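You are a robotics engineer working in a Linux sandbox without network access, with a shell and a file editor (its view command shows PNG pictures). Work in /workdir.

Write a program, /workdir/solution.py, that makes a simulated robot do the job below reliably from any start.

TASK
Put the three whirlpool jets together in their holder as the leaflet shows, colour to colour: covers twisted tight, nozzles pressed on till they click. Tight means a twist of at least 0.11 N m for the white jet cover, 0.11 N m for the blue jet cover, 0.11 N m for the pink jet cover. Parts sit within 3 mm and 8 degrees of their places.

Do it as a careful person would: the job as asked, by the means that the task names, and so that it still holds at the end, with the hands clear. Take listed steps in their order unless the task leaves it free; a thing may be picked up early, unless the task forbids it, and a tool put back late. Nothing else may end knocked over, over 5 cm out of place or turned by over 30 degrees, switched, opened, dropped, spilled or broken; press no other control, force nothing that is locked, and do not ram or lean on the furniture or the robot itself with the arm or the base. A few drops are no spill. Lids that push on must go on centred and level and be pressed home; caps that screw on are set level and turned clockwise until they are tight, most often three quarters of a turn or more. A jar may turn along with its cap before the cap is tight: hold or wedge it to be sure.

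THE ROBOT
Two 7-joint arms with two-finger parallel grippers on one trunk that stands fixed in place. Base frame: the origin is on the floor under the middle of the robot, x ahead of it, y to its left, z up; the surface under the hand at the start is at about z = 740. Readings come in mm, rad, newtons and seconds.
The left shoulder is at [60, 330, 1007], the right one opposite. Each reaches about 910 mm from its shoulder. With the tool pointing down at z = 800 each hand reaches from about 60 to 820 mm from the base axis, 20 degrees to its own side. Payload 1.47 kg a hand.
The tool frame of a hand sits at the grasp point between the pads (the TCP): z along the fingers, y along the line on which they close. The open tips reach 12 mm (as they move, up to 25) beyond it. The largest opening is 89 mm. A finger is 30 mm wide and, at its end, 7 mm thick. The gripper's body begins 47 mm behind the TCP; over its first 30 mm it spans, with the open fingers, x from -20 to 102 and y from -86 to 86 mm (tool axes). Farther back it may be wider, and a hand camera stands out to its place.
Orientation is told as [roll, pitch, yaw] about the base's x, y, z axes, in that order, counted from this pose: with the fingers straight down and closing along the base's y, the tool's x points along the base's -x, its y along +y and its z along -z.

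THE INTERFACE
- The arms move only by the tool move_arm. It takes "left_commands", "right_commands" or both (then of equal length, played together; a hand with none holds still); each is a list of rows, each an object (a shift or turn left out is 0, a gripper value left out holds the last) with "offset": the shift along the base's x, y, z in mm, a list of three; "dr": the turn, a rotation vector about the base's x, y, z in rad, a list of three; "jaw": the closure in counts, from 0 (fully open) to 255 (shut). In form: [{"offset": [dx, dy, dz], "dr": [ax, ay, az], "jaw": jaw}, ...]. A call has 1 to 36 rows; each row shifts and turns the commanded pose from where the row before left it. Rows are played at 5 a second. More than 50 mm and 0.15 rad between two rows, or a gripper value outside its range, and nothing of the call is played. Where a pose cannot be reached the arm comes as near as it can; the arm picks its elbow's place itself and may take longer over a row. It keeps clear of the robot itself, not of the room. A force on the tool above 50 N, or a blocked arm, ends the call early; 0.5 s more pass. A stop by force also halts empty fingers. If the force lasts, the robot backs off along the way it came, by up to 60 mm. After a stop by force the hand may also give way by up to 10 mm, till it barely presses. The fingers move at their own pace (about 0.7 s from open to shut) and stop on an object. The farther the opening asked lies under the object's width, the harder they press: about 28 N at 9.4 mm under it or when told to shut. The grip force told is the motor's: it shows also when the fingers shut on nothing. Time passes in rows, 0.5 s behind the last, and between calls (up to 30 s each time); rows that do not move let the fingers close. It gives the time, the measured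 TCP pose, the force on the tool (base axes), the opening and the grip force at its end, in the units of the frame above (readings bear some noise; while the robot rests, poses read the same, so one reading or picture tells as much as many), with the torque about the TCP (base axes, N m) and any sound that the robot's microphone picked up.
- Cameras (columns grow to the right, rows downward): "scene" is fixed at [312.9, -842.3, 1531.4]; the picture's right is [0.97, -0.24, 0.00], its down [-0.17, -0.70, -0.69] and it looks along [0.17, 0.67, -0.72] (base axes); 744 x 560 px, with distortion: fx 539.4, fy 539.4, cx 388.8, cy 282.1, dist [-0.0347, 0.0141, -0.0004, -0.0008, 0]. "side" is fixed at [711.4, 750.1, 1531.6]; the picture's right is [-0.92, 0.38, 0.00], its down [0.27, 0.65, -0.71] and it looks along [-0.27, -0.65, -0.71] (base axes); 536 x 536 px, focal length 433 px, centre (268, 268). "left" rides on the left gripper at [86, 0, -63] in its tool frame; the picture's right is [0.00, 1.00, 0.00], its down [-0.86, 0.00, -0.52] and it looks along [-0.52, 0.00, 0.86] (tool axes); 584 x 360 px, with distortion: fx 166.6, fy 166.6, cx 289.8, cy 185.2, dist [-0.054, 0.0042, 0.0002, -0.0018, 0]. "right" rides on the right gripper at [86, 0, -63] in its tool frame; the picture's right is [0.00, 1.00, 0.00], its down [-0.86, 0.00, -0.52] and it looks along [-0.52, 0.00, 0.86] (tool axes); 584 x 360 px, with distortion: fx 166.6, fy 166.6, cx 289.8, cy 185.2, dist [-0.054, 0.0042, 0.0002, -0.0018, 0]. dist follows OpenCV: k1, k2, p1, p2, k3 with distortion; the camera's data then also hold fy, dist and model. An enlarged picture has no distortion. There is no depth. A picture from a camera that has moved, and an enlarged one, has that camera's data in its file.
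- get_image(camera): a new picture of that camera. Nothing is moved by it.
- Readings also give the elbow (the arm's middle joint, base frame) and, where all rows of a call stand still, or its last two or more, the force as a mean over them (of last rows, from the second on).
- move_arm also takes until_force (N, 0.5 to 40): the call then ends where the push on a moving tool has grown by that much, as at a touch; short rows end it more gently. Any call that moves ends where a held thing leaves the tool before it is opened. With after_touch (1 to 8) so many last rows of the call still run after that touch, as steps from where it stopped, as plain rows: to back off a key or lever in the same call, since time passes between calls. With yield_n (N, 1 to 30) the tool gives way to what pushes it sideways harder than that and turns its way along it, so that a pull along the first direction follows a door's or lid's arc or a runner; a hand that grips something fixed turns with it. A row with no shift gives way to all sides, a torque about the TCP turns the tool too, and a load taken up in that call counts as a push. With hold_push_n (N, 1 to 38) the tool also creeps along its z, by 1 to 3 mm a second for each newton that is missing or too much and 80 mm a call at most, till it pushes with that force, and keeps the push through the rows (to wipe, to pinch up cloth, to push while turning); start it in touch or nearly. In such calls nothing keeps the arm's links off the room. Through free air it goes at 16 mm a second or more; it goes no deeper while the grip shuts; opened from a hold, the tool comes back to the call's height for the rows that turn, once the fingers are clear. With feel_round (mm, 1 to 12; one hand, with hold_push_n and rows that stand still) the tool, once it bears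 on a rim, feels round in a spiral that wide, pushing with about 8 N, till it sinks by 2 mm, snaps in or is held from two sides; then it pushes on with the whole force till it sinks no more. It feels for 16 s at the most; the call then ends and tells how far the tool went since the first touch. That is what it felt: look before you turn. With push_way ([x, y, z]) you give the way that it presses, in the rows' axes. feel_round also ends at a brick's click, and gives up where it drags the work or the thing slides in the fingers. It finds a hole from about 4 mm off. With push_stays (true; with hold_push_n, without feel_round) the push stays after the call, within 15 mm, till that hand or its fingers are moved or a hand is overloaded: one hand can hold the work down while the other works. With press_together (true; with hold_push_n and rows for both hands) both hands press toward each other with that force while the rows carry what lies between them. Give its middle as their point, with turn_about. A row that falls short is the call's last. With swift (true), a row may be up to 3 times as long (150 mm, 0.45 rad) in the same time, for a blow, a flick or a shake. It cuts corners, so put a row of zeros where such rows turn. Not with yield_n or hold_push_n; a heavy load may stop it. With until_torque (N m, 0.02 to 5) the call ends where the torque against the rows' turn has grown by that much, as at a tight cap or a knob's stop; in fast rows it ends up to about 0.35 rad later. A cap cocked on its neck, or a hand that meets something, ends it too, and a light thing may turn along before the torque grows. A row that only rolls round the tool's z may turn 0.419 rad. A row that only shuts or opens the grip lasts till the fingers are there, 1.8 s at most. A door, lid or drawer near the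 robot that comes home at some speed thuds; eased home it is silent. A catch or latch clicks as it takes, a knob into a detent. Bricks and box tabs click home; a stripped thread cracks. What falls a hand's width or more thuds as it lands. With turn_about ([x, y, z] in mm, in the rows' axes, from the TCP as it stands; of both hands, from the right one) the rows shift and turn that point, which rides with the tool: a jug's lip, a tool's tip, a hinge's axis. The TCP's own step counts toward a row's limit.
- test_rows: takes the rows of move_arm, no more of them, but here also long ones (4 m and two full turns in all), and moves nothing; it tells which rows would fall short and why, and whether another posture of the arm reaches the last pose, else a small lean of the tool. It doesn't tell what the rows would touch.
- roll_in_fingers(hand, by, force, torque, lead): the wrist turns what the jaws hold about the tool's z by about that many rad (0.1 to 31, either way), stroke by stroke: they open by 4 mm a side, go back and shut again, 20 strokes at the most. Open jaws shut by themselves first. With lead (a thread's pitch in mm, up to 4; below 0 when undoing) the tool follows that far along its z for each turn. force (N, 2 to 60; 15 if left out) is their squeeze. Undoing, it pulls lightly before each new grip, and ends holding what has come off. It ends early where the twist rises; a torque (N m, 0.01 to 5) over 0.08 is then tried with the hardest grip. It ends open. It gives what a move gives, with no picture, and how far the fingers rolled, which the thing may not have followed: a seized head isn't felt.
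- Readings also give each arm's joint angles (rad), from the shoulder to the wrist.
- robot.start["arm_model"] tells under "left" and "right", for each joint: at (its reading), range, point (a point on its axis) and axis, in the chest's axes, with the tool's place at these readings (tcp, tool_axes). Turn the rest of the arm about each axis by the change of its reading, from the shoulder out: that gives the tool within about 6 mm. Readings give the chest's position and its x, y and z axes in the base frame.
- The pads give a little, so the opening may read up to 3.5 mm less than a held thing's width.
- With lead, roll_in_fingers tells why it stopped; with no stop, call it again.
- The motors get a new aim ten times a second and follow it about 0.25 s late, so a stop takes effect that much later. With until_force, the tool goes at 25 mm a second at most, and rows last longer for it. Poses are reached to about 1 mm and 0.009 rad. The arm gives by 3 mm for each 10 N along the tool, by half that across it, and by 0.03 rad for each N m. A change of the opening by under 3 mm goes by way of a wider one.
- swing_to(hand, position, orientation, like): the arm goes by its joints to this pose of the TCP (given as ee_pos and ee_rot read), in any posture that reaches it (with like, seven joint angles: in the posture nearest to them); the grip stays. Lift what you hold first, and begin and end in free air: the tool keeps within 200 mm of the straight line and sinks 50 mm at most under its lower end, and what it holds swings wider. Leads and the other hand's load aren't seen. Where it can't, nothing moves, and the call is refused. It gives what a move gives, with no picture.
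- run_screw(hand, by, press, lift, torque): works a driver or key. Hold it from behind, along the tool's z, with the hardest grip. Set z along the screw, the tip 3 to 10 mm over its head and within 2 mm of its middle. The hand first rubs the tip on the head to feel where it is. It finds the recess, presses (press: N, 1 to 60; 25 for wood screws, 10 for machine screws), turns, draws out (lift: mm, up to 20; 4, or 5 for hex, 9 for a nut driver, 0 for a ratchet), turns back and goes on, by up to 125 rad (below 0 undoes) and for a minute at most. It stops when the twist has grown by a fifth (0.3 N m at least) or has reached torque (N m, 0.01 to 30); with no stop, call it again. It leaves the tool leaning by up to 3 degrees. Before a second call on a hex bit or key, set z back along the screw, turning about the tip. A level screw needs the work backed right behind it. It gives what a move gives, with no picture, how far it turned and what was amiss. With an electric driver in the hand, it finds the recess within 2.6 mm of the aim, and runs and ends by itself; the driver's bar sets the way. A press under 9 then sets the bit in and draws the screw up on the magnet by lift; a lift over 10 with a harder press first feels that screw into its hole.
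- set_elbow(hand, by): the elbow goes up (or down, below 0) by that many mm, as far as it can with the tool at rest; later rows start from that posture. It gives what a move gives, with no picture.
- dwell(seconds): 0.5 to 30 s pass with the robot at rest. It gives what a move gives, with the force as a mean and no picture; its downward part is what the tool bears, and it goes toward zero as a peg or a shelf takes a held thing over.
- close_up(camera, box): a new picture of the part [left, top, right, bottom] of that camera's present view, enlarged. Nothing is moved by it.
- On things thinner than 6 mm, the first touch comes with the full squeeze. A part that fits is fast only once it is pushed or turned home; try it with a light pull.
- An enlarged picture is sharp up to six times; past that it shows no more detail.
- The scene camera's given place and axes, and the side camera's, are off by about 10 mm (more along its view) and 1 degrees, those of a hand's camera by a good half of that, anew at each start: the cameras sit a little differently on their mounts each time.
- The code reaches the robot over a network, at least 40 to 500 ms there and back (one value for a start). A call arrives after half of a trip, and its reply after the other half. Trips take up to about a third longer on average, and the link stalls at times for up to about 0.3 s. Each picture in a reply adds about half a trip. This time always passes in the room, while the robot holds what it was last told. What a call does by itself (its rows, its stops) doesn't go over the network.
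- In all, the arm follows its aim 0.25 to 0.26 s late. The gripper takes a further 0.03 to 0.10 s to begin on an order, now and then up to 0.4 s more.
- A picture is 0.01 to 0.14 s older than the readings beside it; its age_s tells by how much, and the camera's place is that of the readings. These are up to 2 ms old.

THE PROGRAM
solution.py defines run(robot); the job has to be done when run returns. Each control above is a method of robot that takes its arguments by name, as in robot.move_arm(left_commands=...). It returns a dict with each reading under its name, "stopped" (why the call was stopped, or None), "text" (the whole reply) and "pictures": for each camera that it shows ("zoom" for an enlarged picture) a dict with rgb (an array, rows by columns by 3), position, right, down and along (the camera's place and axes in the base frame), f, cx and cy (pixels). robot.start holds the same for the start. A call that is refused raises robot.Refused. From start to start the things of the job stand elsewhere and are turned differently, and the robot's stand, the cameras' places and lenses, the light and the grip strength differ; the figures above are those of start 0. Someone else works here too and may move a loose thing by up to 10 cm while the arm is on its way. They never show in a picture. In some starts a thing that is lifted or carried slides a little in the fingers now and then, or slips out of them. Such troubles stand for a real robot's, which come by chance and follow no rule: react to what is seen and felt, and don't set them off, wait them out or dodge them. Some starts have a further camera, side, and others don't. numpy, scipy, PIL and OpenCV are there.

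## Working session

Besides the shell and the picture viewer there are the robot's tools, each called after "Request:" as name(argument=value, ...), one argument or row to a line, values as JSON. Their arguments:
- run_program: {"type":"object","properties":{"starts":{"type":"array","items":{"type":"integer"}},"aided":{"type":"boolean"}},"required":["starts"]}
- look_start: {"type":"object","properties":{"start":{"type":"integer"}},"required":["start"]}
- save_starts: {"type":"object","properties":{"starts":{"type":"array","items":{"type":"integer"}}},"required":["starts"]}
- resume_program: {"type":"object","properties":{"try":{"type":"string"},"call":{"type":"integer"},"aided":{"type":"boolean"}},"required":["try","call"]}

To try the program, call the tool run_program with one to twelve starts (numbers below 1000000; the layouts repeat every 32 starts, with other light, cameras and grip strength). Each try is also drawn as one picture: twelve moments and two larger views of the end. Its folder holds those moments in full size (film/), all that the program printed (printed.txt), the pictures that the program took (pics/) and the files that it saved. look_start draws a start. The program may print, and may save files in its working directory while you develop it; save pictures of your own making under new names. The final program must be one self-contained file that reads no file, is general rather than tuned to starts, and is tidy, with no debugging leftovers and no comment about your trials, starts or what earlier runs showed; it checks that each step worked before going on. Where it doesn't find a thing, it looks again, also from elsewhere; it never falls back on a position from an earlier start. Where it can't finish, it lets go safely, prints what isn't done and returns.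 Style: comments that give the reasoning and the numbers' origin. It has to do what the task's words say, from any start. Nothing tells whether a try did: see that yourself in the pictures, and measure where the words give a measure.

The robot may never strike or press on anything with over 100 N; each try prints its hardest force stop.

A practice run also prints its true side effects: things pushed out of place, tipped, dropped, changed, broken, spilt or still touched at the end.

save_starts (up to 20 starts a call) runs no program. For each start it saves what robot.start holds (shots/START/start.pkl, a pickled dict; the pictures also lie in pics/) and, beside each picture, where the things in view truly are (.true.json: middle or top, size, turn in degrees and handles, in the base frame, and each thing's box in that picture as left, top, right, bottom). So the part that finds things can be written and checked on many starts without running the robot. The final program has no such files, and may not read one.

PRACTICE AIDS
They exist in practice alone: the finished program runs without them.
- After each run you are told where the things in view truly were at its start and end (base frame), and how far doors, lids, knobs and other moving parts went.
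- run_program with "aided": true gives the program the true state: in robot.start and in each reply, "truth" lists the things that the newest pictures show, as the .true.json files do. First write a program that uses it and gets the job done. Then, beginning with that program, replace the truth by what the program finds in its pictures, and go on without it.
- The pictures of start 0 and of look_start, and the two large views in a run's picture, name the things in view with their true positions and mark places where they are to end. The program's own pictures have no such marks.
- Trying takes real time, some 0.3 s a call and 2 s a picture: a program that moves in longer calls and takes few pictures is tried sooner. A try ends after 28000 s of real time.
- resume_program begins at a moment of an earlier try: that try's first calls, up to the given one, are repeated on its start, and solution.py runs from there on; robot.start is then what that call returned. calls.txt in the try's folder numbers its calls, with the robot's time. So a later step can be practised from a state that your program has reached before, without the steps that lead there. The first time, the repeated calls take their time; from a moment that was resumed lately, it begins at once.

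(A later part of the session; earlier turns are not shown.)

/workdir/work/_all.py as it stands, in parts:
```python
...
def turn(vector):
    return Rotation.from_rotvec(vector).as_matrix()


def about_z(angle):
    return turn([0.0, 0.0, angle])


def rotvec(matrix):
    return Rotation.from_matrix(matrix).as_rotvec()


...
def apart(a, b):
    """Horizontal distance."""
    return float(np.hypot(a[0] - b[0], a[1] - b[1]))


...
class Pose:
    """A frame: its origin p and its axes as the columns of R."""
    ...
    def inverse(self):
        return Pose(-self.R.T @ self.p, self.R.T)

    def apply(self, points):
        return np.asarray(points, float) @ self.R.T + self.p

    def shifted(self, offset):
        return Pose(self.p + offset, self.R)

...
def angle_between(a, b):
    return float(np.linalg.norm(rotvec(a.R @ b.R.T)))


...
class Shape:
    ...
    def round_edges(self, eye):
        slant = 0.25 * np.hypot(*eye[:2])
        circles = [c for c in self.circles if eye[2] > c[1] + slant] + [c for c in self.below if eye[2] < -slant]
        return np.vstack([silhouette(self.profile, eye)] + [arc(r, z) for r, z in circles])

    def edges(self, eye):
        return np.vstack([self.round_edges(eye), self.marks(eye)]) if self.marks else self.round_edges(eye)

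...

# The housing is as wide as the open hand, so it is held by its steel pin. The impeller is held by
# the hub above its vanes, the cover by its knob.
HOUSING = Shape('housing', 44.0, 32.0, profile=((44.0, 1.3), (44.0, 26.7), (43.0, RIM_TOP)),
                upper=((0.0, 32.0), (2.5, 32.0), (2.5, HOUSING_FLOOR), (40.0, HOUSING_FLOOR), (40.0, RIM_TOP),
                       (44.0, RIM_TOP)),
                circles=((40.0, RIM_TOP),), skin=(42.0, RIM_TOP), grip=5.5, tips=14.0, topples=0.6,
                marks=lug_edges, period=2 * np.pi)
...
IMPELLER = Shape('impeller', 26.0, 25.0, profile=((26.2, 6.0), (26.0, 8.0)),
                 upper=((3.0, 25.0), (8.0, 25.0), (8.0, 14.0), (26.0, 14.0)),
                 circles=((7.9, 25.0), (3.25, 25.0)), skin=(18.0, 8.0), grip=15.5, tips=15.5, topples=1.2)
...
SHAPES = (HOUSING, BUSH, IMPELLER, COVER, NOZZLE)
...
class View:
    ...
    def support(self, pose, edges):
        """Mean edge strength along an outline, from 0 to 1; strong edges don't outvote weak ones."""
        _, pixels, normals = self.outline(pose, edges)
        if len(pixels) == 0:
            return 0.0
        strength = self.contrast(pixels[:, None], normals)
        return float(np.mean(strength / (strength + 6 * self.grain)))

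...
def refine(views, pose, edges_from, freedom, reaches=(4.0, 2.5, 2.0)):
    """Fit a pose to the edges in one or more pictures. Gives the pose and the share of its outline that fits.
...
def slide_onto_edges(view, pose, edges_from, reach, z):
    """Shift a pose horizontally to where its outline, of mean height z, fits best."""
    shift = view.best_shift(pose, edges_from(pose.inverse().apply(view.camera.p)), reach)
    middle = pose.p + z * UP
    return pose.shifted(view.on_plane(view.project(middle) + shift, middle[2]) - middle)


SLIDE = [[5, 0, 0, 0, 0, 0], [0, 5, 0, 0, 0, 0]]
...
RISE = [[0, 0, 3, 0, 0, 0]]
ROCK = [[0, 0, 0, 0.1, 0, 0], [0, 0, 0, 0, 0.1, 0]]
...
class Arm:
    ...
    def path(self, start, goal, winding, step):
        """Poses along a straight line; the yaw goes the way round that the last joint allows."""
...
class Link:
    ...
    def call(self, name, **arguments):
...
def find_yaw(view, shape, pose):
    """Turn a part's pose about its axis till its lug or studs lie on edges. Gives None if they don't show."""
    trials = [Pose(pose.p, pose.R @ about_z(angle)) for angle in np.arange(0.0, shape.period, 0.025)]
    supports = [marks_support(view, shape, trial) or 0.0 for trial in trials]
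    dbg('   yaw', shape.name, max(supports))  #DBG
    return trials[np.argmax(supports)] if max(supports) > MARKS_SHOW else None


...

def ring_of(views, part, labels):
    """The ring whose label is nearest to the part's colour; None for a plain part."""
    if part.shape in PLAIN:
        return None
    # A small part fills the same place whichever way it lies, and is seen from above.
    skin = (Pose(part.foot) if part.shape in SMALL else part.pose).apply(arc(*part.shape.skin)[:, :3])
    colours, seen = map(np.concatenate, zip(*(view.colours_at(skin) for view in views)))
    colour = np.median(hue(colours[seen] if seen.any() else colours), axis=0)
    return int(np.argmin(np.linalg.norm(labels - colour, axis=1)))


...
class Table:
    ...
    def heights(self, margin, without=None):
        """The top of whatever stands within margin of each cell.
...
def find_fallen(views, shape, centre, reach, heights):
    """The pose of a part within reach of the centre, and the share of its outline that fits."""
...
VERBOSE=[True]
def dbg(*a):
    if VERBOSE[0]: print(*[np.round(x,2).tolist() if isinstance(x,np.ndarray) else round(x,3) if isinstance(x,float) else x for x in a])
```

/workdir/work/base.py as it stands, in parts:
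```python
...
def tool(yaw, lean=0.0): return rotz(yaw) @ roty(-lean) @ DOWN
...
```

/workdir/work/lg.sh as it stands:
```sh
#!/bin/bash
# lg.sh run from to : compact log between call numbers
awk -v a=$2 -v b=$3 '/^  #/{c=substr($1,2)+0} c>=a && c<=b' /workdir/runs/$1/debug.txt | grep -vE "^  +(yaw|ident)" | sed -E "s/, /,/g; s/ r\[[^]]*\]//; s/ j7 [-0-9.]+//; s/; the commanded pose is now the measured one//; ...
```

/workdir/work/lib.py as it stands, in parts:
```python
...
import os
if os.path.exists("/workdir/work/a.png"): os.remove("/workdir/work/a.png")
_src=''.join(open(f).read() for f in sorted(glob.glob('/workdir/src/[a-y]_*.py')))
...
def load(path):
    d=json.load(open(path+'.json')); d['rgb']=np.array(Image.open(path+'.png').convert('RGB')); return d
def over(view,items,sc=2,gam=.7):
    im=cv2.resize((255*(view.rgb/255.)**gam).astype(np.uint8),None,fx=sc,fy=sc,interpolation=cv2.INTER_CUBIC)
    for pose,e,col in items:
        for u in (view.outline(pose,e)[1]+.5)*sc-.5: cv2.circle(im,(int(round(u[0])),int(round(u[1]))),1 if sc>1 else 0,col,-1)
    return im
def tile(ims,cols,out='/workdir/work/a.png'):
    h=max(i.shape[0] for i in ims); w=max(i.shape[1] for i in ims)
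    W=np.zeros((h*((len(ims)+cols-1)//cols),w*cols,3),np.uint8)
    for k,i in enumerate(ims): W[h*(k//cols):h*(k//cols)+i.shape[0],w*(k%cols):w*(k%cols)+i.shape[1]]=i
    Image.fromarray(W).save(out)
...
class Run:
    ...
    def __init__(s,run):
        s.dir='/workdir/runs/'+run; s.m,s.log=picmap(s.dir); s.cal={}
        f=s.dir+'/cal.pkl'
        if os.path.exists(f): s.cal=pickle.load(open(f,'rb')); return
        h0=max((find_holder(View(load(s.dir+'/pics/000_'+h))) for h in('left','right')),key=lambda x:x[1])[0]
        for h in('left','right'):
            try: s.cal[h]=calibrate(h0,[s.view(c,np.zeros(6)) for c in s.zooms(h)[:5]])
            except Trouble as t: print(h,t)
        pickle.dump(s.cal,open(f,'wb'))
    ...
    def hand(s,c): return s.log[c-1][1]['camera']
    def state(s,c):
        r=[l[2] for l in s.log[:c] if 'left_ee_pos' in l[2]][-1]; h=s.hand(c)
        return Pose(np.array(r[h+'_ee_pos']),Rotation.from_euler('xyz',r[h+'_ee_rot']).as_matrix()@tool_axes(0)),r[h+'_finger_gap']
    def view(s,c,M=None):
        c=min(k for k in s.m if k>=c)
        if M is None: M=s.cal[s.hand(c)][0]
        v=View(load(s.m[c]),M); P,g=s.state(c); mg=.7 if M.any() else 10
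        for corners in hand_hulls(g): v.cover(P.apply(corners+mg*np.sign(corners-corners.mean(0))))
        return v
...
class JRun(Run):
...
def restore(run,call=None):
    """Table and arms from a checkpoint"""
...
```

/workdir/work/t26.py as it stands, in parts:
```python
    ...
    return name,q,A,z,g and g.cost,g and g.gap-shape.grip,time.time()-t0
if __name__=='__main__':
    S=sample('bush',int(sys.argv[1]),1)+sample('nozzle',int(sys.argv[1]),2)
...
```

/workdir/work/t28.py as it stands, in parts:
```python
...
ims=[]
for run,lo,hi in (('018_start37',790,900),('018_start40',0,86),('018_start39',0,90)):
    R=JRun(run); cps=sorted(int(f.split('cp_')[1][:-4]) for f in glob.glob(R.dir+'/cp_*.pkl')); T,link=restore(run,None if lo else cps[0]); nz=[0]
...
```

```bash
cd /workdir; f(){ c=$(awk '/^  #/{c=substr($1,2)} /^TWIST None/{print c; exit}' runs/$1/debug.txt); bash work/lg.sh $1 $((c-2)) $((c+$2)) 200 | sed -E 's/; the commanded pose.*//; s/the force on the tool changed by as much as was asked/touch/'; }; f 020_start73 7; echo; f 020_start77 36 | grep -vE "pic|n3  p|n1  p"; grep -h "^TWIST" runs/01[68]*/debug.txt runs/020*/debug.txt | awk '{print $(NF-1)}' | sort -n | tr '\n' ' '
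```

```text
  #571 t1122 r n3  p[550.2,-123.8,819.3] F[0.6,0.0,0.3] M0.0 gap 37.0/28 
LINED [-0.02,-0.31,10.6]
  #572 t1125 r n11 {'until_force': 8.0} p[550.1,-124.5,811.4] F[-0.5,-0.4,0.7] M0.02 gap 37.0/28 stopped in row 10 (right hand): touch; the commanded po
SUNK [-0.38,-1.03,2.7] None
  #573 t1130 r n18 {'until_torque': 0.22,'hold_push_n': 6.0,} p[550.7,-125.4,809.5] F[-0.9,-3.8,4.8] M0.01 gap 37.0/28 
TWIST None 2.34 0.8
  #574 t1134 r n19 {'hold_push_n': 2.0,} p[550.7,-123.1,811.2] F[-1.3,-2.2,1.0] M-0.04 gap 37.0/28 
TROUBLE the cover did not come tight; it turned by 134 degrees
  #575 t1135 r n1  p[550.7,-123.1,811.2] F[-1.19,-2.45,1.41] M-0.06 gap 37.0/28 
  #576 t1138 r n9  p[551.6,-123.7,855.9] F[0.2,0.9,-1.3] M-0.03 gap 37.0/28 
REST [548.0,-288.0,739.01] lean/tilt/fall 0.0 0.0 0.0
  #577 t1140 r n11  p[548.5,-287.8,806.1] F[-0.3,-0.9,-2.1] M0.0 gap 37.0/29 
  #578 t1142 r n21 {'until_force': 4.0} p[547.8,-287.4,803.6] F[-0.8,-1.2,-0.9] M0.02 gap 37.0/28 stopped in row 4 (right hand): touch; the commanded po
SET [547.91,-287.51,762.01] 23.0
  #579 t1143 r n1  p[548.0,-287.3,803.9] F[-0.01,0.02,-0.24] M0.04 gap 47.3/0 
  #580 t1145 r n6  p[549.1,-287.1,828.2] F[0.5,-0.3,0.2] M0.01 gap 47.3/0 
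FOUND cover 0 [547.91,-287.51,739.01] 72.217 0.0 True
GRASP right cover [547.91,-287.51,739.01] yaw/tip -2.143 [0.0,-0.0,0.0] wound 2.23 stretch 414.271 cost 0.429 gap 51.0 False

LINED [-0.29,-0.29,10.8]
  #535 t1203 r n11 {'until_force': 8.0} p[599.3,75.1,811.2] F[-0.6,-1.6,6.7] M0.0 gap 36.8/28 
SUNK [0.1,0.63,2.4] None
  #536 t1208 r n18 {'until_torque': 0.22,'hold_push_n': 6.0,} p[600.6,73.6,809.3] F[0.4,-1.0,6.2] M0.04 gap 36.8/28 
TWIST None 2.339 0.501
  #537 t1212 r n18 {'hold_push_n': 2.0,} p[598.5,74.3,811.9] F[3.0,4.4,3.2] M-0.02 gap 36.8/28 
TROUBLE the cover did not come tight; it turned by 134 degrees
  #539 t1216 r n9  p[596.7,70.8,853.2] F[0.6,0.1,-0.9] M0.06 gap 36.8/28 
REST [419.95,80.03,739.88] lean/tilt/fall -0.01 0.004 0.0
  #540 t1219 r n12  p[418.1,77.7,801.4] F[0.2,0.1,0.1] M-0.04 gap 36.8/28 
  #541 t1224 r n21 {'until_force': 4.0} p[419.4,78.0,781.4] F[0.0,-0.1,0.2] M-0.02 gap 36.8/28 stopped in row 18 (right hand): touch
SET [418.61,77.32,740.41] 0.529
  #543 t1227 r n6  p[418.9,77.3,805.7] F[-0.7,0.3,-0.4] M-0.02 gap 47.1/0 
FOUND cover 2 [418.61,77.32,739.7] -78.116 0.0 True
GRASP right cover [418.61,77.32,739.7] yaw/tip -1.102 [0.0,-0.0,0.0] wound 1.95 stretch 467.166 cost 1.413 gap 51.0 False
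SEE cover 1.0 moved [0.24,0.23,0.0] yaw -0.058 ring 2 2
  #546 t1230 r n2  p[417.2,74.5,805.6] F[-0.9,0.1,-0.1] M-0.03 gap 50.7/0 
  #547 t1232 r n5 {'until_force': 8.0} p[417.5,74.2,789.5] F[0.2,0.2,-0.4] M-0.03 gap 50.7/0 
  #549 t1236 r n7 {'until_force': 8.0} p[418.4,77.3,781.2] F[0.7,-0.3,0.2] M-0.01 gap 50.7/0 
HELD [0.02,0.59,41.5] gap 36.8
  #551 t1239 r n4  p[418.1,76.9,789.9] F[-0.9,-0.1,-0.9] M0.02 gap 36.8/28 
  #552 t1241 r n5  p[417.9,76.6,838.7] F[-0.1,0.3,-0.4] M0.0 gap 36.8/28 
  #553 t1244 r n11  p[619.1,0.5,841.4] F[0.29,-0.33,0.02] M-0.01 gap 36.8/28 
SEE housing 1.0 moved [-0.54,-0.39,0.0] yaw 0.157 ring 2 2
  #555 t1248 r n11  p[599.0,74.5,826.6] F[0.6,0.1,0.1] M0.04 gap 36.8/28 
LOAD cover 0.416 [-0.73,-0.71,0.0] [-0.0,0.0,0.03]
FREE cover 0.582 [5.42,-3.6,3.1] [0.0,0.04,0.06]
  #557 t1251 r n6  p[602.6,72.3,823.5] F[-2.4,2.8,1.6] M-0.03 gap 36.8/28 
LINED [-0.52,-0.18,10.06]
  #560 t1256 r n11 {'until_force': 8.0} p[604.0,71.8,821.6] F[-1.9,1.5,0.5] M-0.01 gap 36.8/28 stopped in row 7 (right hand): touch
SUNK [0.03,0.12,9.06] None
  #561 t1264 r n3 {'hold_push_n': 8.0,'feel_round': 4.0} p[604.2,69.1,815.2] F[-2.78,1.08,6.71] M-0.02 gap 36.8/28 the right tool went since the first touch: [-0.1,-2.7,-6.2] | stopped in row 3 (right
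FELT [0.06,-2.93,2.66]
  #562 t1269 r n18 {'until_torque': 0.22,'hold_push_n': 6.0,} p[594.5,74.3,814.9] F[2.2,-0.1,5.9] M0.03 gap 36.8/28 
  #563 t1279 r n34 {'until_torque': 0.22,'hold_push_n': 6.0,} p[592.8,75.1,815.9] F[10.3,5.3,5.5] M0.1 gap 36.8/27 
TWIST None 3.536 3.472
  #564 t1285 r n28 {'hold_push_n': 2.0,} p[574.4,79.5,825.2] F[0.5,-0.9,0.8] M0.01 gap 37.2/28 
TROUBLE the cover did not come tight; it turned by 203 degrees
  #566 t1289 r n9  p[572.5,81.0,868.6] F[-0.3,0.1,-1.0] M0.01 gap 37.2/28 
REST [420.06,79.99,739.89] lean/tilt/fall 0.04 0.004 0.0
  #567 t1292 r n11  p[422.7,80.4,808.2] F[0.8,0.0,-0.4] M0.03 gap 37.2/28 
  #568 t1297 r n21 {'until_force': 4.0} p[423.5,79.8,783.8] F[0.6,-0.5,-0.2] M-0.02 gap 36.5/27 stopped in row 19 (right hand): touch; the commanded pos
SET [418.39,81.14,739.04] -0.871
  #570 t1300 r n6  p[423.6,79.9,810.5] F[-0.1,0.2,-0.3] M0.01 gap 45.8/0 
FOUND cover 2 [418.39,81.14,739.7] -79.866 0.0 True
GRASP right cover [418.39,81.14,739.7] yaw/tip -1.132 [0.0,-0.0,0.0] wound 1.986 stretch 469.901 cost 1.422 gap 51.0 False
SEE cover 0.978 moved [3.36,0.25,0.0] yaw 3.442 ring 2 2
-0.07, -0.07, -0.06, -0.05, -0.05, -0.05, -0.04, -0.04, -0.04, -0.03, -0.03, -0.02, -0.02, -0.01, -0.01, -0.01, 0.0, 0.01, 0.01, 2.339 2.34 3.15 3.155 3.157 3.161 3.163 3.164 3.164 3.167 3.168 3.169 3.17 3.174 3.176 3.179 3.18 3.183 3.536 
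```

```bash
cd /workdir; python3 - <<'E'
def sub(f,a,b,n=1):
    s=open(f).read(); assert s.count(a)==n,(f,a,s.count(a)); open(f,'w').write(s.replace(a,b))
f='src/g_parts.py'
sub(f,'''def ring_of(views''','''def locate_held(view, tool, shape, guess):
    """Fit a part in the fingers. Gives the pose and the share that fits.

    The pads keep it in the middle, but it can slide down or along them, turn, and rock between them.
    """
    x, y, z = tool.R.T
    none = np.zeros(3)
    flat = [[*(3 * x), *none], [*y, *none]] + ([[*none, *(0.1 * guess.R[:, 2])]] if shape.marks else [])

    def fit(pose, freedom, reaches):
        if shape is HOUSING:
            pose = find_yaw(view, shape, pose) or pose
        return refine([view], pose, shape.edges, freedom, reaches)

    pose, share = fit(slide_onto_edges(view, guess, shape.round_edges, 3.0, shape.height / 2), flat, (8.0, 4.0, 2.0))
    dbg('LOAD', shape.name, share, (pose.p - guess.p) @ tool.R, rotvec(pose.R @ guess.R.T) @ tool.R)  #DBG
    # One picture tells a part's distance only to 1 mm, so its height is kept unless it has clearly changed.
    if share > 0.7 and np.linalg.norm(pose.p - guess.p) < 2.0:
        return pose, share
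    pads, trials = tool.p + 20 * z, []
    for drop, rock in product(np.arange(0.0, 15.1, 2.5), (0.0, 0.1, -0.1, 0.22, -0.22, 0.35, -0.35, 0.5, -0.5)):
        trial = Pose(pads, turn(rock * y)) @ guess.shifted(drop * z - pads)
        trial = slide_onto_edges(view, trial, shape.round_edges, 3.0, shape.height / 2)
        trials.append((view.support(trial, shape.edges(trial.inverse().apply(view.camera.p))), trial))
    fits = [fit(trial, flat + [[*(3 * z), *none], [*none, *(0.1 * y)]], (5.0, 3.0, 2.0))
            for _, trial in sorted(trials, key=lambda trial: -trial[0])[:6]]
    free, free_share = max(fits, key=lambda found: found[1])
    dbg('FREE', shape.name, free_share, (free.p - guess.p) @ tool.R, rotvec(free.R @ guess.R.T) @ tool.R)  #DBG
    return (free, free_share) if free_share > share + 0.05 else (pose, share)


def ring_of(views''')
E
cat > work/t31.py <<'E'
# in-hand fit: real slides and synthetic ones
import sys; sys.path.insert(0,'/workdir/work')
from lib import *
import _all, re
_all.VERBOSE[0]=False
from multiprocessing import Pool
def cases(run):
    out=[]; first=False
    for l in open('/workdir/runs/'+run+'/debug.txt'):
        if ' pic ' in l: c=int(l.split()[0][1:])
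        if l.startswith('HELD'): held=np.array(eval(l[5:l.index(']')+1])); first=True
        if l.startswith('LOAD') and first: first=False; out.append((run,c,l.split()[1],held,float(l.split()[2])))
    return out
RS={}
def prep(run,c,name,held):
    if run not in RS: RS[run]=JRun(run)
    R=RS[run]; v=R.view(c); P,g=R.state(c); shape=[s for s in SHAPES if s.name==name][0]; H=R.cal[R.hand(c)][1]
    return v,P,shape,Pose(P.apply(held*[1,0,1]),about_z(H.yaw+(np.pi if shape is HOUSING else np.pi/2)))
def synth(a):
    run,c,name,held,sh=a; v,P,shape,guess=prep(run,c,name,held); ref,s0=locate_held(v,P,shape,guess); rng=np.random.default_rng(c)
    d=rng.uniform(1,{'bush':5,'impeller':8}.get(name,13)); rock=rng.choice([0,0,1])*rng.uniform(-.3,.3); pads=P.apply([0,0,20])
    g=(Pose(pads,turn(rock*P.R[:,1]))@ref.shifted(-pads)).shifted(P.R@[rng.normal()*.5,rng.normal()*.5,-d]); t0=time.time()
    p,s=locate_held(v,P,shape,g)
    return name,run[4:],c,round(d,1),round(rock,2),round(s0,2),round(s,2),((p.p-ref.p)@P.R).round(1).tolist(),round(angle_between(p,ref),2),round(time.time()-t0,1)
if __name__=='__main__':
    ims=[]
    for run,c in (('016_start35',362),('020_start64',751),('020_start77',556),('016_start35',122)):
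        a=[x for x in cases(run) if x[1]==c][0]; v,P,shape,guess=prep(*a[:4]); p,s=locate_held(v,P,shape,guess)
        print(run,c,round(s,2),((p.p-guess.p)@P.R).round(1),(rotvec(p.R@guess.R.T)@P.R).round(2))
    A=[x for r in ('018_start39','018_start40','016_start42','016_start43','016_start47','020_start77') for x in cases(r) if x[4]>.6]
    with Pool(2) as p: O=p.map(synth,A)
    for n in [s.name for s in SHAPES]:
        o=[x for x in O if x[0]==n]; e=np.abs([x[7] for x in o]); print(n,len(o),'share',np.percentile([x[6] for x in o],[0,10,50]),'err med',np.median(e,0),'t',np.mean([x[9] for x in o]).round(1))
        for x in o:
            if np.abs(x[7]).max()>1.3 or x[8]>.07: print('   ',*x[1:9])
E
time python3 work/t31.py
```

```text
016_start35 362 0.93 [0.2 0.3 5.5] [-0.    0.01 -0.01]
020_start64 751 0.69 [-0.  -1.4 15.5] [-0.   -0.06  0.1 ]
020_start77 556 0.93 [-0.1 -0.6  8.9] [-0.  0. -0.]
016_start35 122 0.97 [ 0.4 -0.4  2.8] [ 0.  0. -0.]
housing 18 share [0.87  0.917 0.95 ] err med [0.1 0.  0.2] t 1.6
bush 18 share [0.89  0.897 0.97 ] err med [0.2 0.  0.2] t 1.4
    start40 244 1.4 -0.0 0.99 0.99 [1.2, 0.0, -1.4] 0.0
impeller 18 share [0.76  0.777 0.81 ] err med [0.25 0.   0.4 ] t 0.6
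cover 19 share [0.87 0.87 0.89] err med [0.1 0.  0.2] t 0.4
nozzle 36 share [0.74  0.875 0.975] err med [0.35 0.   0.3 ] t 0.9
    start39 677 1.3 0.1 1.0 0.74 [2.5, 0.1, -0.9] 0.1
    start40 818 1.4 -0.0 0.97 0.87 [1.5, 0.0, -1.4] 0.0
    start47 460 1.2 0.1 0.95 0.84 [2.5, 0.0, -0.9] 0.1
    start77 959 8.4 -0.01 0.84 0.99 [-1.4, 0.0, 1.1] 0.0
real	1m5.770s
user	1m52.105s
sys	0m8.260s
```

```bash
cd /workdir; c=$(awk '/^  #/{c=substr($1,2)} /^DROP impeller/{print c; exit}' runs/020_start66/debug.txt); awk -v a=$c '/^  #/{c=substr($1,2)+0} c>=a && /^(HUNT|FOUND|GRASP|HELD|TROUBLE|SEE|REST|SET)/{print c,$0}' runs/020_start66/debug.txt | sed -E 's/, /,/g; s/wound.*cost/cost/' | cut -c1-130 | head -24;  awk -v a=$c '/^  #/{c=substr($1,2)+0} c>=a && /^HUNT/{print c,$0}' runs/020_start66/debug.txt | awk '{printf "%s(%d,%d,%.2f) ",$1,substr($4,2),$5,$NF}'
```

```text
411 TROUBLE test drop
422 HUNT impeller [591.54,-50.8,755.0] 104.5 0.856
422 FOUND impeller None [586.71,-101.48,765.59] -1.652 0.783 True
422 HUNT impeller [591.54,-50.8,755.0] 104.5 0.744
422 FOUND impeller None [635.61,-115.3,766.41] 0.009 0.849 True
422 HUNT impeller [591.54,-50.8,755.0] 104.5 0.493
422 GRASP right impeller [586.71,-101.48,765.59] yaw/tip 1.379 [0.13,-0.03,0.0] cost 19.94 gap 29.5 True
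429 HELD [-21.19,-0.9,40.25] gap 16.0
430 REST [436.03,-0.03,738.46] lean/tilt/fall -0.65 0.003 0.0
432 TROUBLE the right hand did not get through: stopped in row 9 (right hand): the held thing left the tool; the commanded pose is
435 GRASP right impeller [635.61,-115.3,766.41] yaw/tip -3.147 [0.0,0.05,-0.0] cost 17.832 gap 29.5 True
441 HELD [-22.68,0.05,40.1] gap 0.0
441 TROUBLE the fingers closed to 0 mm,which is not the impeller
454 HUNT impeller [591.32,-174.09,755.0] 104.5 0.515
460 HUNT impeller [591.23,-49.09,755.0] 104.5 0.462
466 HUNT impeller [591.14,75.91,755.0] 104.5 0.574
466 GRASP right impeller [792.1,-153.26,740.45] yaw/tip 0.0 [0.0,-0.33,0.0] cost 14.011 gap 29.5 False
468 SEE impeller 0.714 moved [-0.92,1.52,0.0] yaw 0.0 ring None None
473 HELD [14.61,-0.22,41.96] gap 15.8
474 REST [435.91,0.04,738.57] lean/tilt/fall 0.33 0.008 0.0
477 SET [436.55,1.18,738.47] -0.097
479 FOUND impeller None [436.55,1.18,738.37] -0.421 0.0 True
479 GRASP left impeller [436.55,1.18,738.37] yaw/tip -0.007 [0.0,-0.0,0.0] cost 1.052 gap 29.5 False
483 SEE impeller 0.833 moved [0.24,-0.45,0.0] yaw 0.0 ring None None
422(591,-50,0.86) 422(591,-50,0.74) 422(591,-50,0.49) 454(591,-174,0.52) 460(591,-49,0.46) 466(591,75,0.57) 586(591,-50,0.75) 586(591,-50,0.52) 602(591,-174,0.53) 608(591,-49,0.50) 614(500,-118,0.40) 623(506,-98,0.36) 629(591,75,0.54) 673(591,-50,0.51) 680(591,-175,0.48) 686(591,74,0.56) 692(508,-98,0.35) 698(500,-118,0.39) 707(224,54,0.22) 717(220,94,0.28) 723(224,120,0.40) 729(230,152,0.33) 735(234,182,0.29) 741(950,264,0.29) 784(591,-49,0.52) 790(591,75,0.59) 796(591,-174,0.50) 802(508,-98,0.33) 808(500,-112,0.42) 814(220,50,0.23) 821(220,94,0.32) 827(224,120,0.36) 833(230,152,0.37) 839(220,166,0.34) 845(226,216,0.26) 851(950,264,0.32) 858(218,-338,0.40) 
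```

```bash
cd /workdir; cat > work/t32.py <<'E'
# t32.py run call:call.. : tile pictures (rotated), small
import sys; sys.path.insert(0,'/workdir/work')
from lib import *
R=JRun(sys.argv[1]); ims=[]
for c in sys.argv[2:]:
    c=min(k for k in R.m if k>=int(c)); im=load(R.m[c])['rgb']; im=np.ascontiguousarray((255*(im/255.)**.7).astype(np.uint8)[::-1,::-1]); im=cv2.resize(im,None,fx=.75,fy=.75,interpolation=cv2.INTER_AREA)
    cv2.putText(im,str(c),(3,14),0,.5,(255,255,0),1); ims.append(im)
tile(ims,3)
E
python3 work/t32.py 020_start66 418 420 422 610 612 614; awk '/^  #/{c=substr($1,2)+0} c>=584 && c<=596 && /^(HUNT|FOUND|GRASP|HELD|TROUBLE)/{print c,$0}' runs/020_start66/debug.txt | cut -c1-120
```

```text
586 HUNT impeller [591.54, -50.8, 755.0] 104.5 0.753
586 FOUND impeller None [636.17, -118.2, 765.37] 0.003 0.836 True
586 HUNT impeller [591.54, -50.8, 755.0] 104.5 0.522
586 GRASP right impeller [636.17, -118.2, 765.37] yaw/tip -3.144 [0.0, 0.19, -0.0] wound 3.481 stretch 610.414 cost 21.9
592 HELD [-20.15, -0.1, 39.82] gap 0.0
592 TROUBLE the fingers closed to 0 mm, which is not the impeller
```

View /workdir/work/a.png

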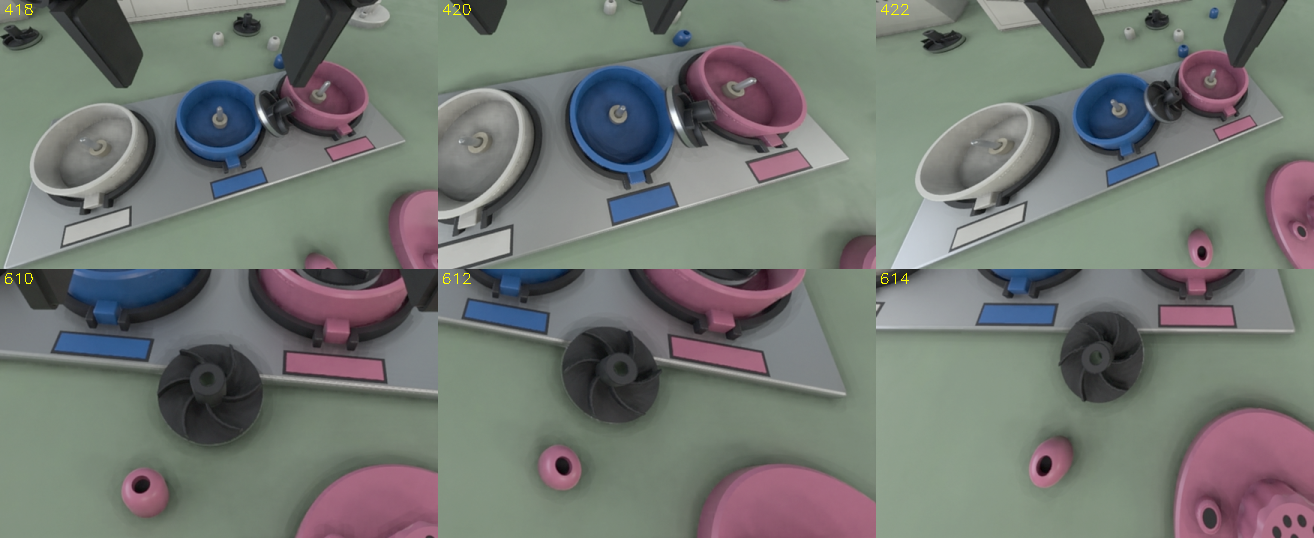

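```bash
cd /workdir; grep "=====" runs/020_start66/debug.txt | tail -3; cat > work/t33.py <<'E'
import sys; sys.path.insert(0,'/workdir/work')
from lib import *
import _all
_all.VERBOSE[0]=False
R=JRun('020_start66'); T,link=restore('020_start66'); V=[R.view(c) for c in (610,612,614)]
print([(p.shape.name,p.pose.p.round().tolist()) for p in T.loose if apart(p.pose.p,[506,-113])<90])
p,s=find_fallen(V,IMPELLER,np.array([500,-118,755.]),35.,T.heights(0.)); print(p.p,p.tilt,s)
best=None
for tl in (0,.18,.3):
    g=Pose(np.array([508,-113,744.]),turn([0,-tl,0]))
    q,s2=refine(V,g,IMPELLER.round_edges,SLIDE+RISE+ROCK,(16.,8.,5.,3.,2.,2.)); print(q.p.round(1),rotvec(q.R).round(2),s2)
    if best is None or s2>best[1]: best=q,s2
q=best[0]
tile([over(v,[(q,IMPELLER.round_edges(q.inverse().apply(v.camera.p)),(255,0,0))],1)[::-1,::-1] for v in V],3)
E
python3 work/t33.py
```

```text
===== impeller 2 0 384
===== impeller 0 0 503
===== impeller 1 0 541
[('nozzle', [456.0, -92.0, 740.0])]
[ 508.43602611 -112.11299398  743.49113585] 0.19502369173151887 0.6507936507936508
[ 508.4 -112.1  743.5] [-0.01 -0.19  0.  ] 0.6523809523809524
[ 508.4 -112.1  743.5] [-0.01 -0.2   0.  ] 0.6507936507936508
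[ 508.4 -112.1  743.5] [-0.01 -0.2   0.  ] 0.6571428571428571
```

View /workdir/work/a.png

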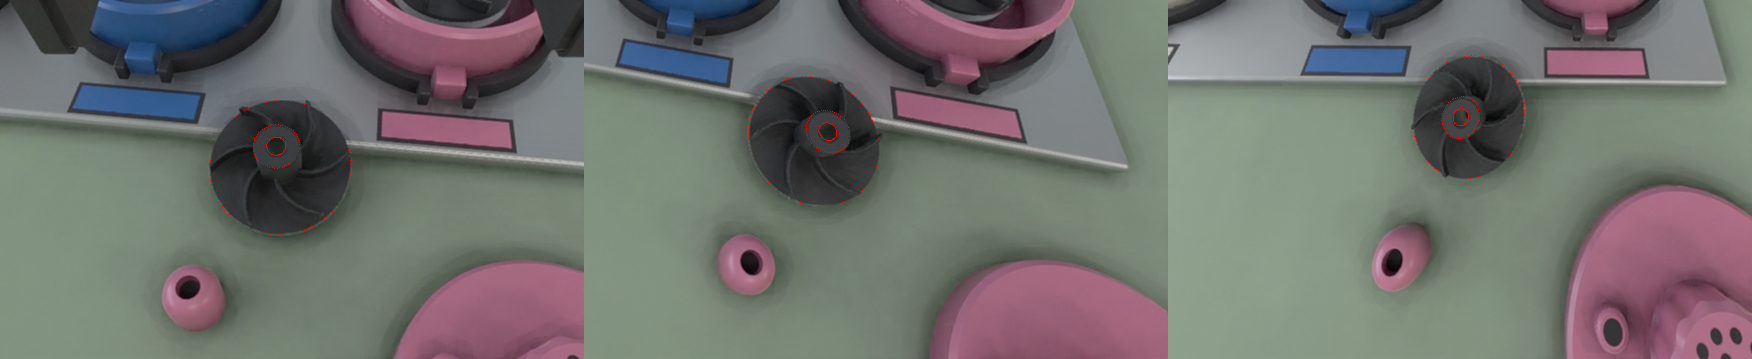

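```bash
cd /workdir; awk '/^  #/{c=substr($1,2)+0} c==614 && /fallen/' runs/020_start66/debug.txt | head -8; awk '/^  #/{c=substr($1,2)+0} c>=432 && c<=608 && /^(FOUND|  ident)/{print c,$0}' runs/020_start66/debug.txt | cut -c1-150 | tail -14;  awk '/^  #/{c=substr($1,2)+0} c==422 && /fallen/' runs/020_start66/debug.txt | sort -k7 -n -r | head -5;  awk '/^  #/{c=substr($1,2)+0} c==586 && /fallen/' runs/020_start66/debug.txt | head -8
```

```text
  fallen 0.7290028 [503.61, -112.87, 769.88] 0.219 0.356 0.481
  fallen 0.7090985 [502.54, -115.6, 770.67] 0.027 0.332 0.02
  fallen 0.7051584 [504.61, -115.56, 766.15] 0.368 0.398 -2.584
  fallen 0.70400935 [518.45, -146.43, 768.17] 1.177 0.363 -3.367
  fallen 0.7020132 [502.91, -113.94, 769.54] 0.169 0.363 -0.315
  fallen 0.6943035 [530.67, -148.54, 776.89] 0.958 0.344 2.371
  fallen 0.6800634 [526.12, -89.98, 773.88] 1.197 0.341 -0.709
  fallen 0.6795818 [522.97, -148.6, 773.77] 1.192 0.396 0.631
548   ident [214.0, -154.0] 22.0 [('impeller', 0.14)]
549   ident [500.0, -110.0] 18.788 [('impeller', 0.47)]
550   ident [224.0, -540.0] 14.0 [('bush', 0.2), ('nozzle', 0.29)]
551   ident [224.0, -514.0] 14.0 [('bush', 0.15), ('nozzle', 0.22)]
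552   ident [224.0, -488.0] 14.0 [('bush', 0.21), ('nozzle', 0.21)]
555   ident [500.0, -112.0] 20.0 [('impeller', 0.32)]
565   ident [500.0, -118.0] 18.0 [('impeller', 0.36)]
568   ident [220.0, 94.0] 14.388 [('bush', 0.25), ('impeller', 0.23), ('nozzle', 0.33)]
569   ident [226.0, 122.0] 10.788 [('bush', 0.49), ('nozzle', 0.43)]
570   ident [230.0, 146.0] 8.0 [('bush', 0.41), ('nozzle', 0.29)]
571   ident [230.0, 64.0] 6.0 [('bush', 0.31), ('nozzle', 0.26)]
572   ident [506.0, -98.0] 6.0 [('bush', 0.54), ('nozzle', 0.72)]
572 FOUND nozzle 2 [506.06, -106.84, 740.45] 0.0 0.0 False
586 FOUND impeller None [636.17, -118.2, 765.37] 0.003 0.836 True
  fallen 0.81962675 [585.02, -110.14, 774.44] 0.783 0.856 -3.213
  fallen 0.7867926 [585.01, -110.13, 774.45] 0.783 0.849 -3.16
  fallen 0.77868366 [585.12, -110.1, 774.24] 0.789 0.836 -3.309
  fallen 0.67182285 [644.99, -115.36, 774.67] 0.849 0.744 0.721
  fallen 0.67182285 [644.99, -115.36, 774.67] 0.849 0.744 0.721
  fallen 0.74811023 [576.67, 42.28, 800.61] 1.244 0.522 -2.26
  fallen 0.71111864 [576.49, 33.52, 801.04] 1.019 0.47 -2.054
  fallen 0.6988674 [558.8, -135.43, 782.8] 1.22 0.485 8.27
  fallen 0.6976306 [573.17, 39.45, 801.57] 1.169 0.422 -1.215
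  fallen 0.6916316 [558.56, -138.76, 780.01] 1.242 0.522 0.656
  fallen 0.68946004 [568.46, -135.48, 800.01] 0.773 0.47 0.239
  fallen 0.68382734 [577.5, 37.0, 804.75] 1.212 0.422 3.185
  fallen 0.67801976 [563.75, -133.19, 772.46] 1.137 0.456 -7.149
```

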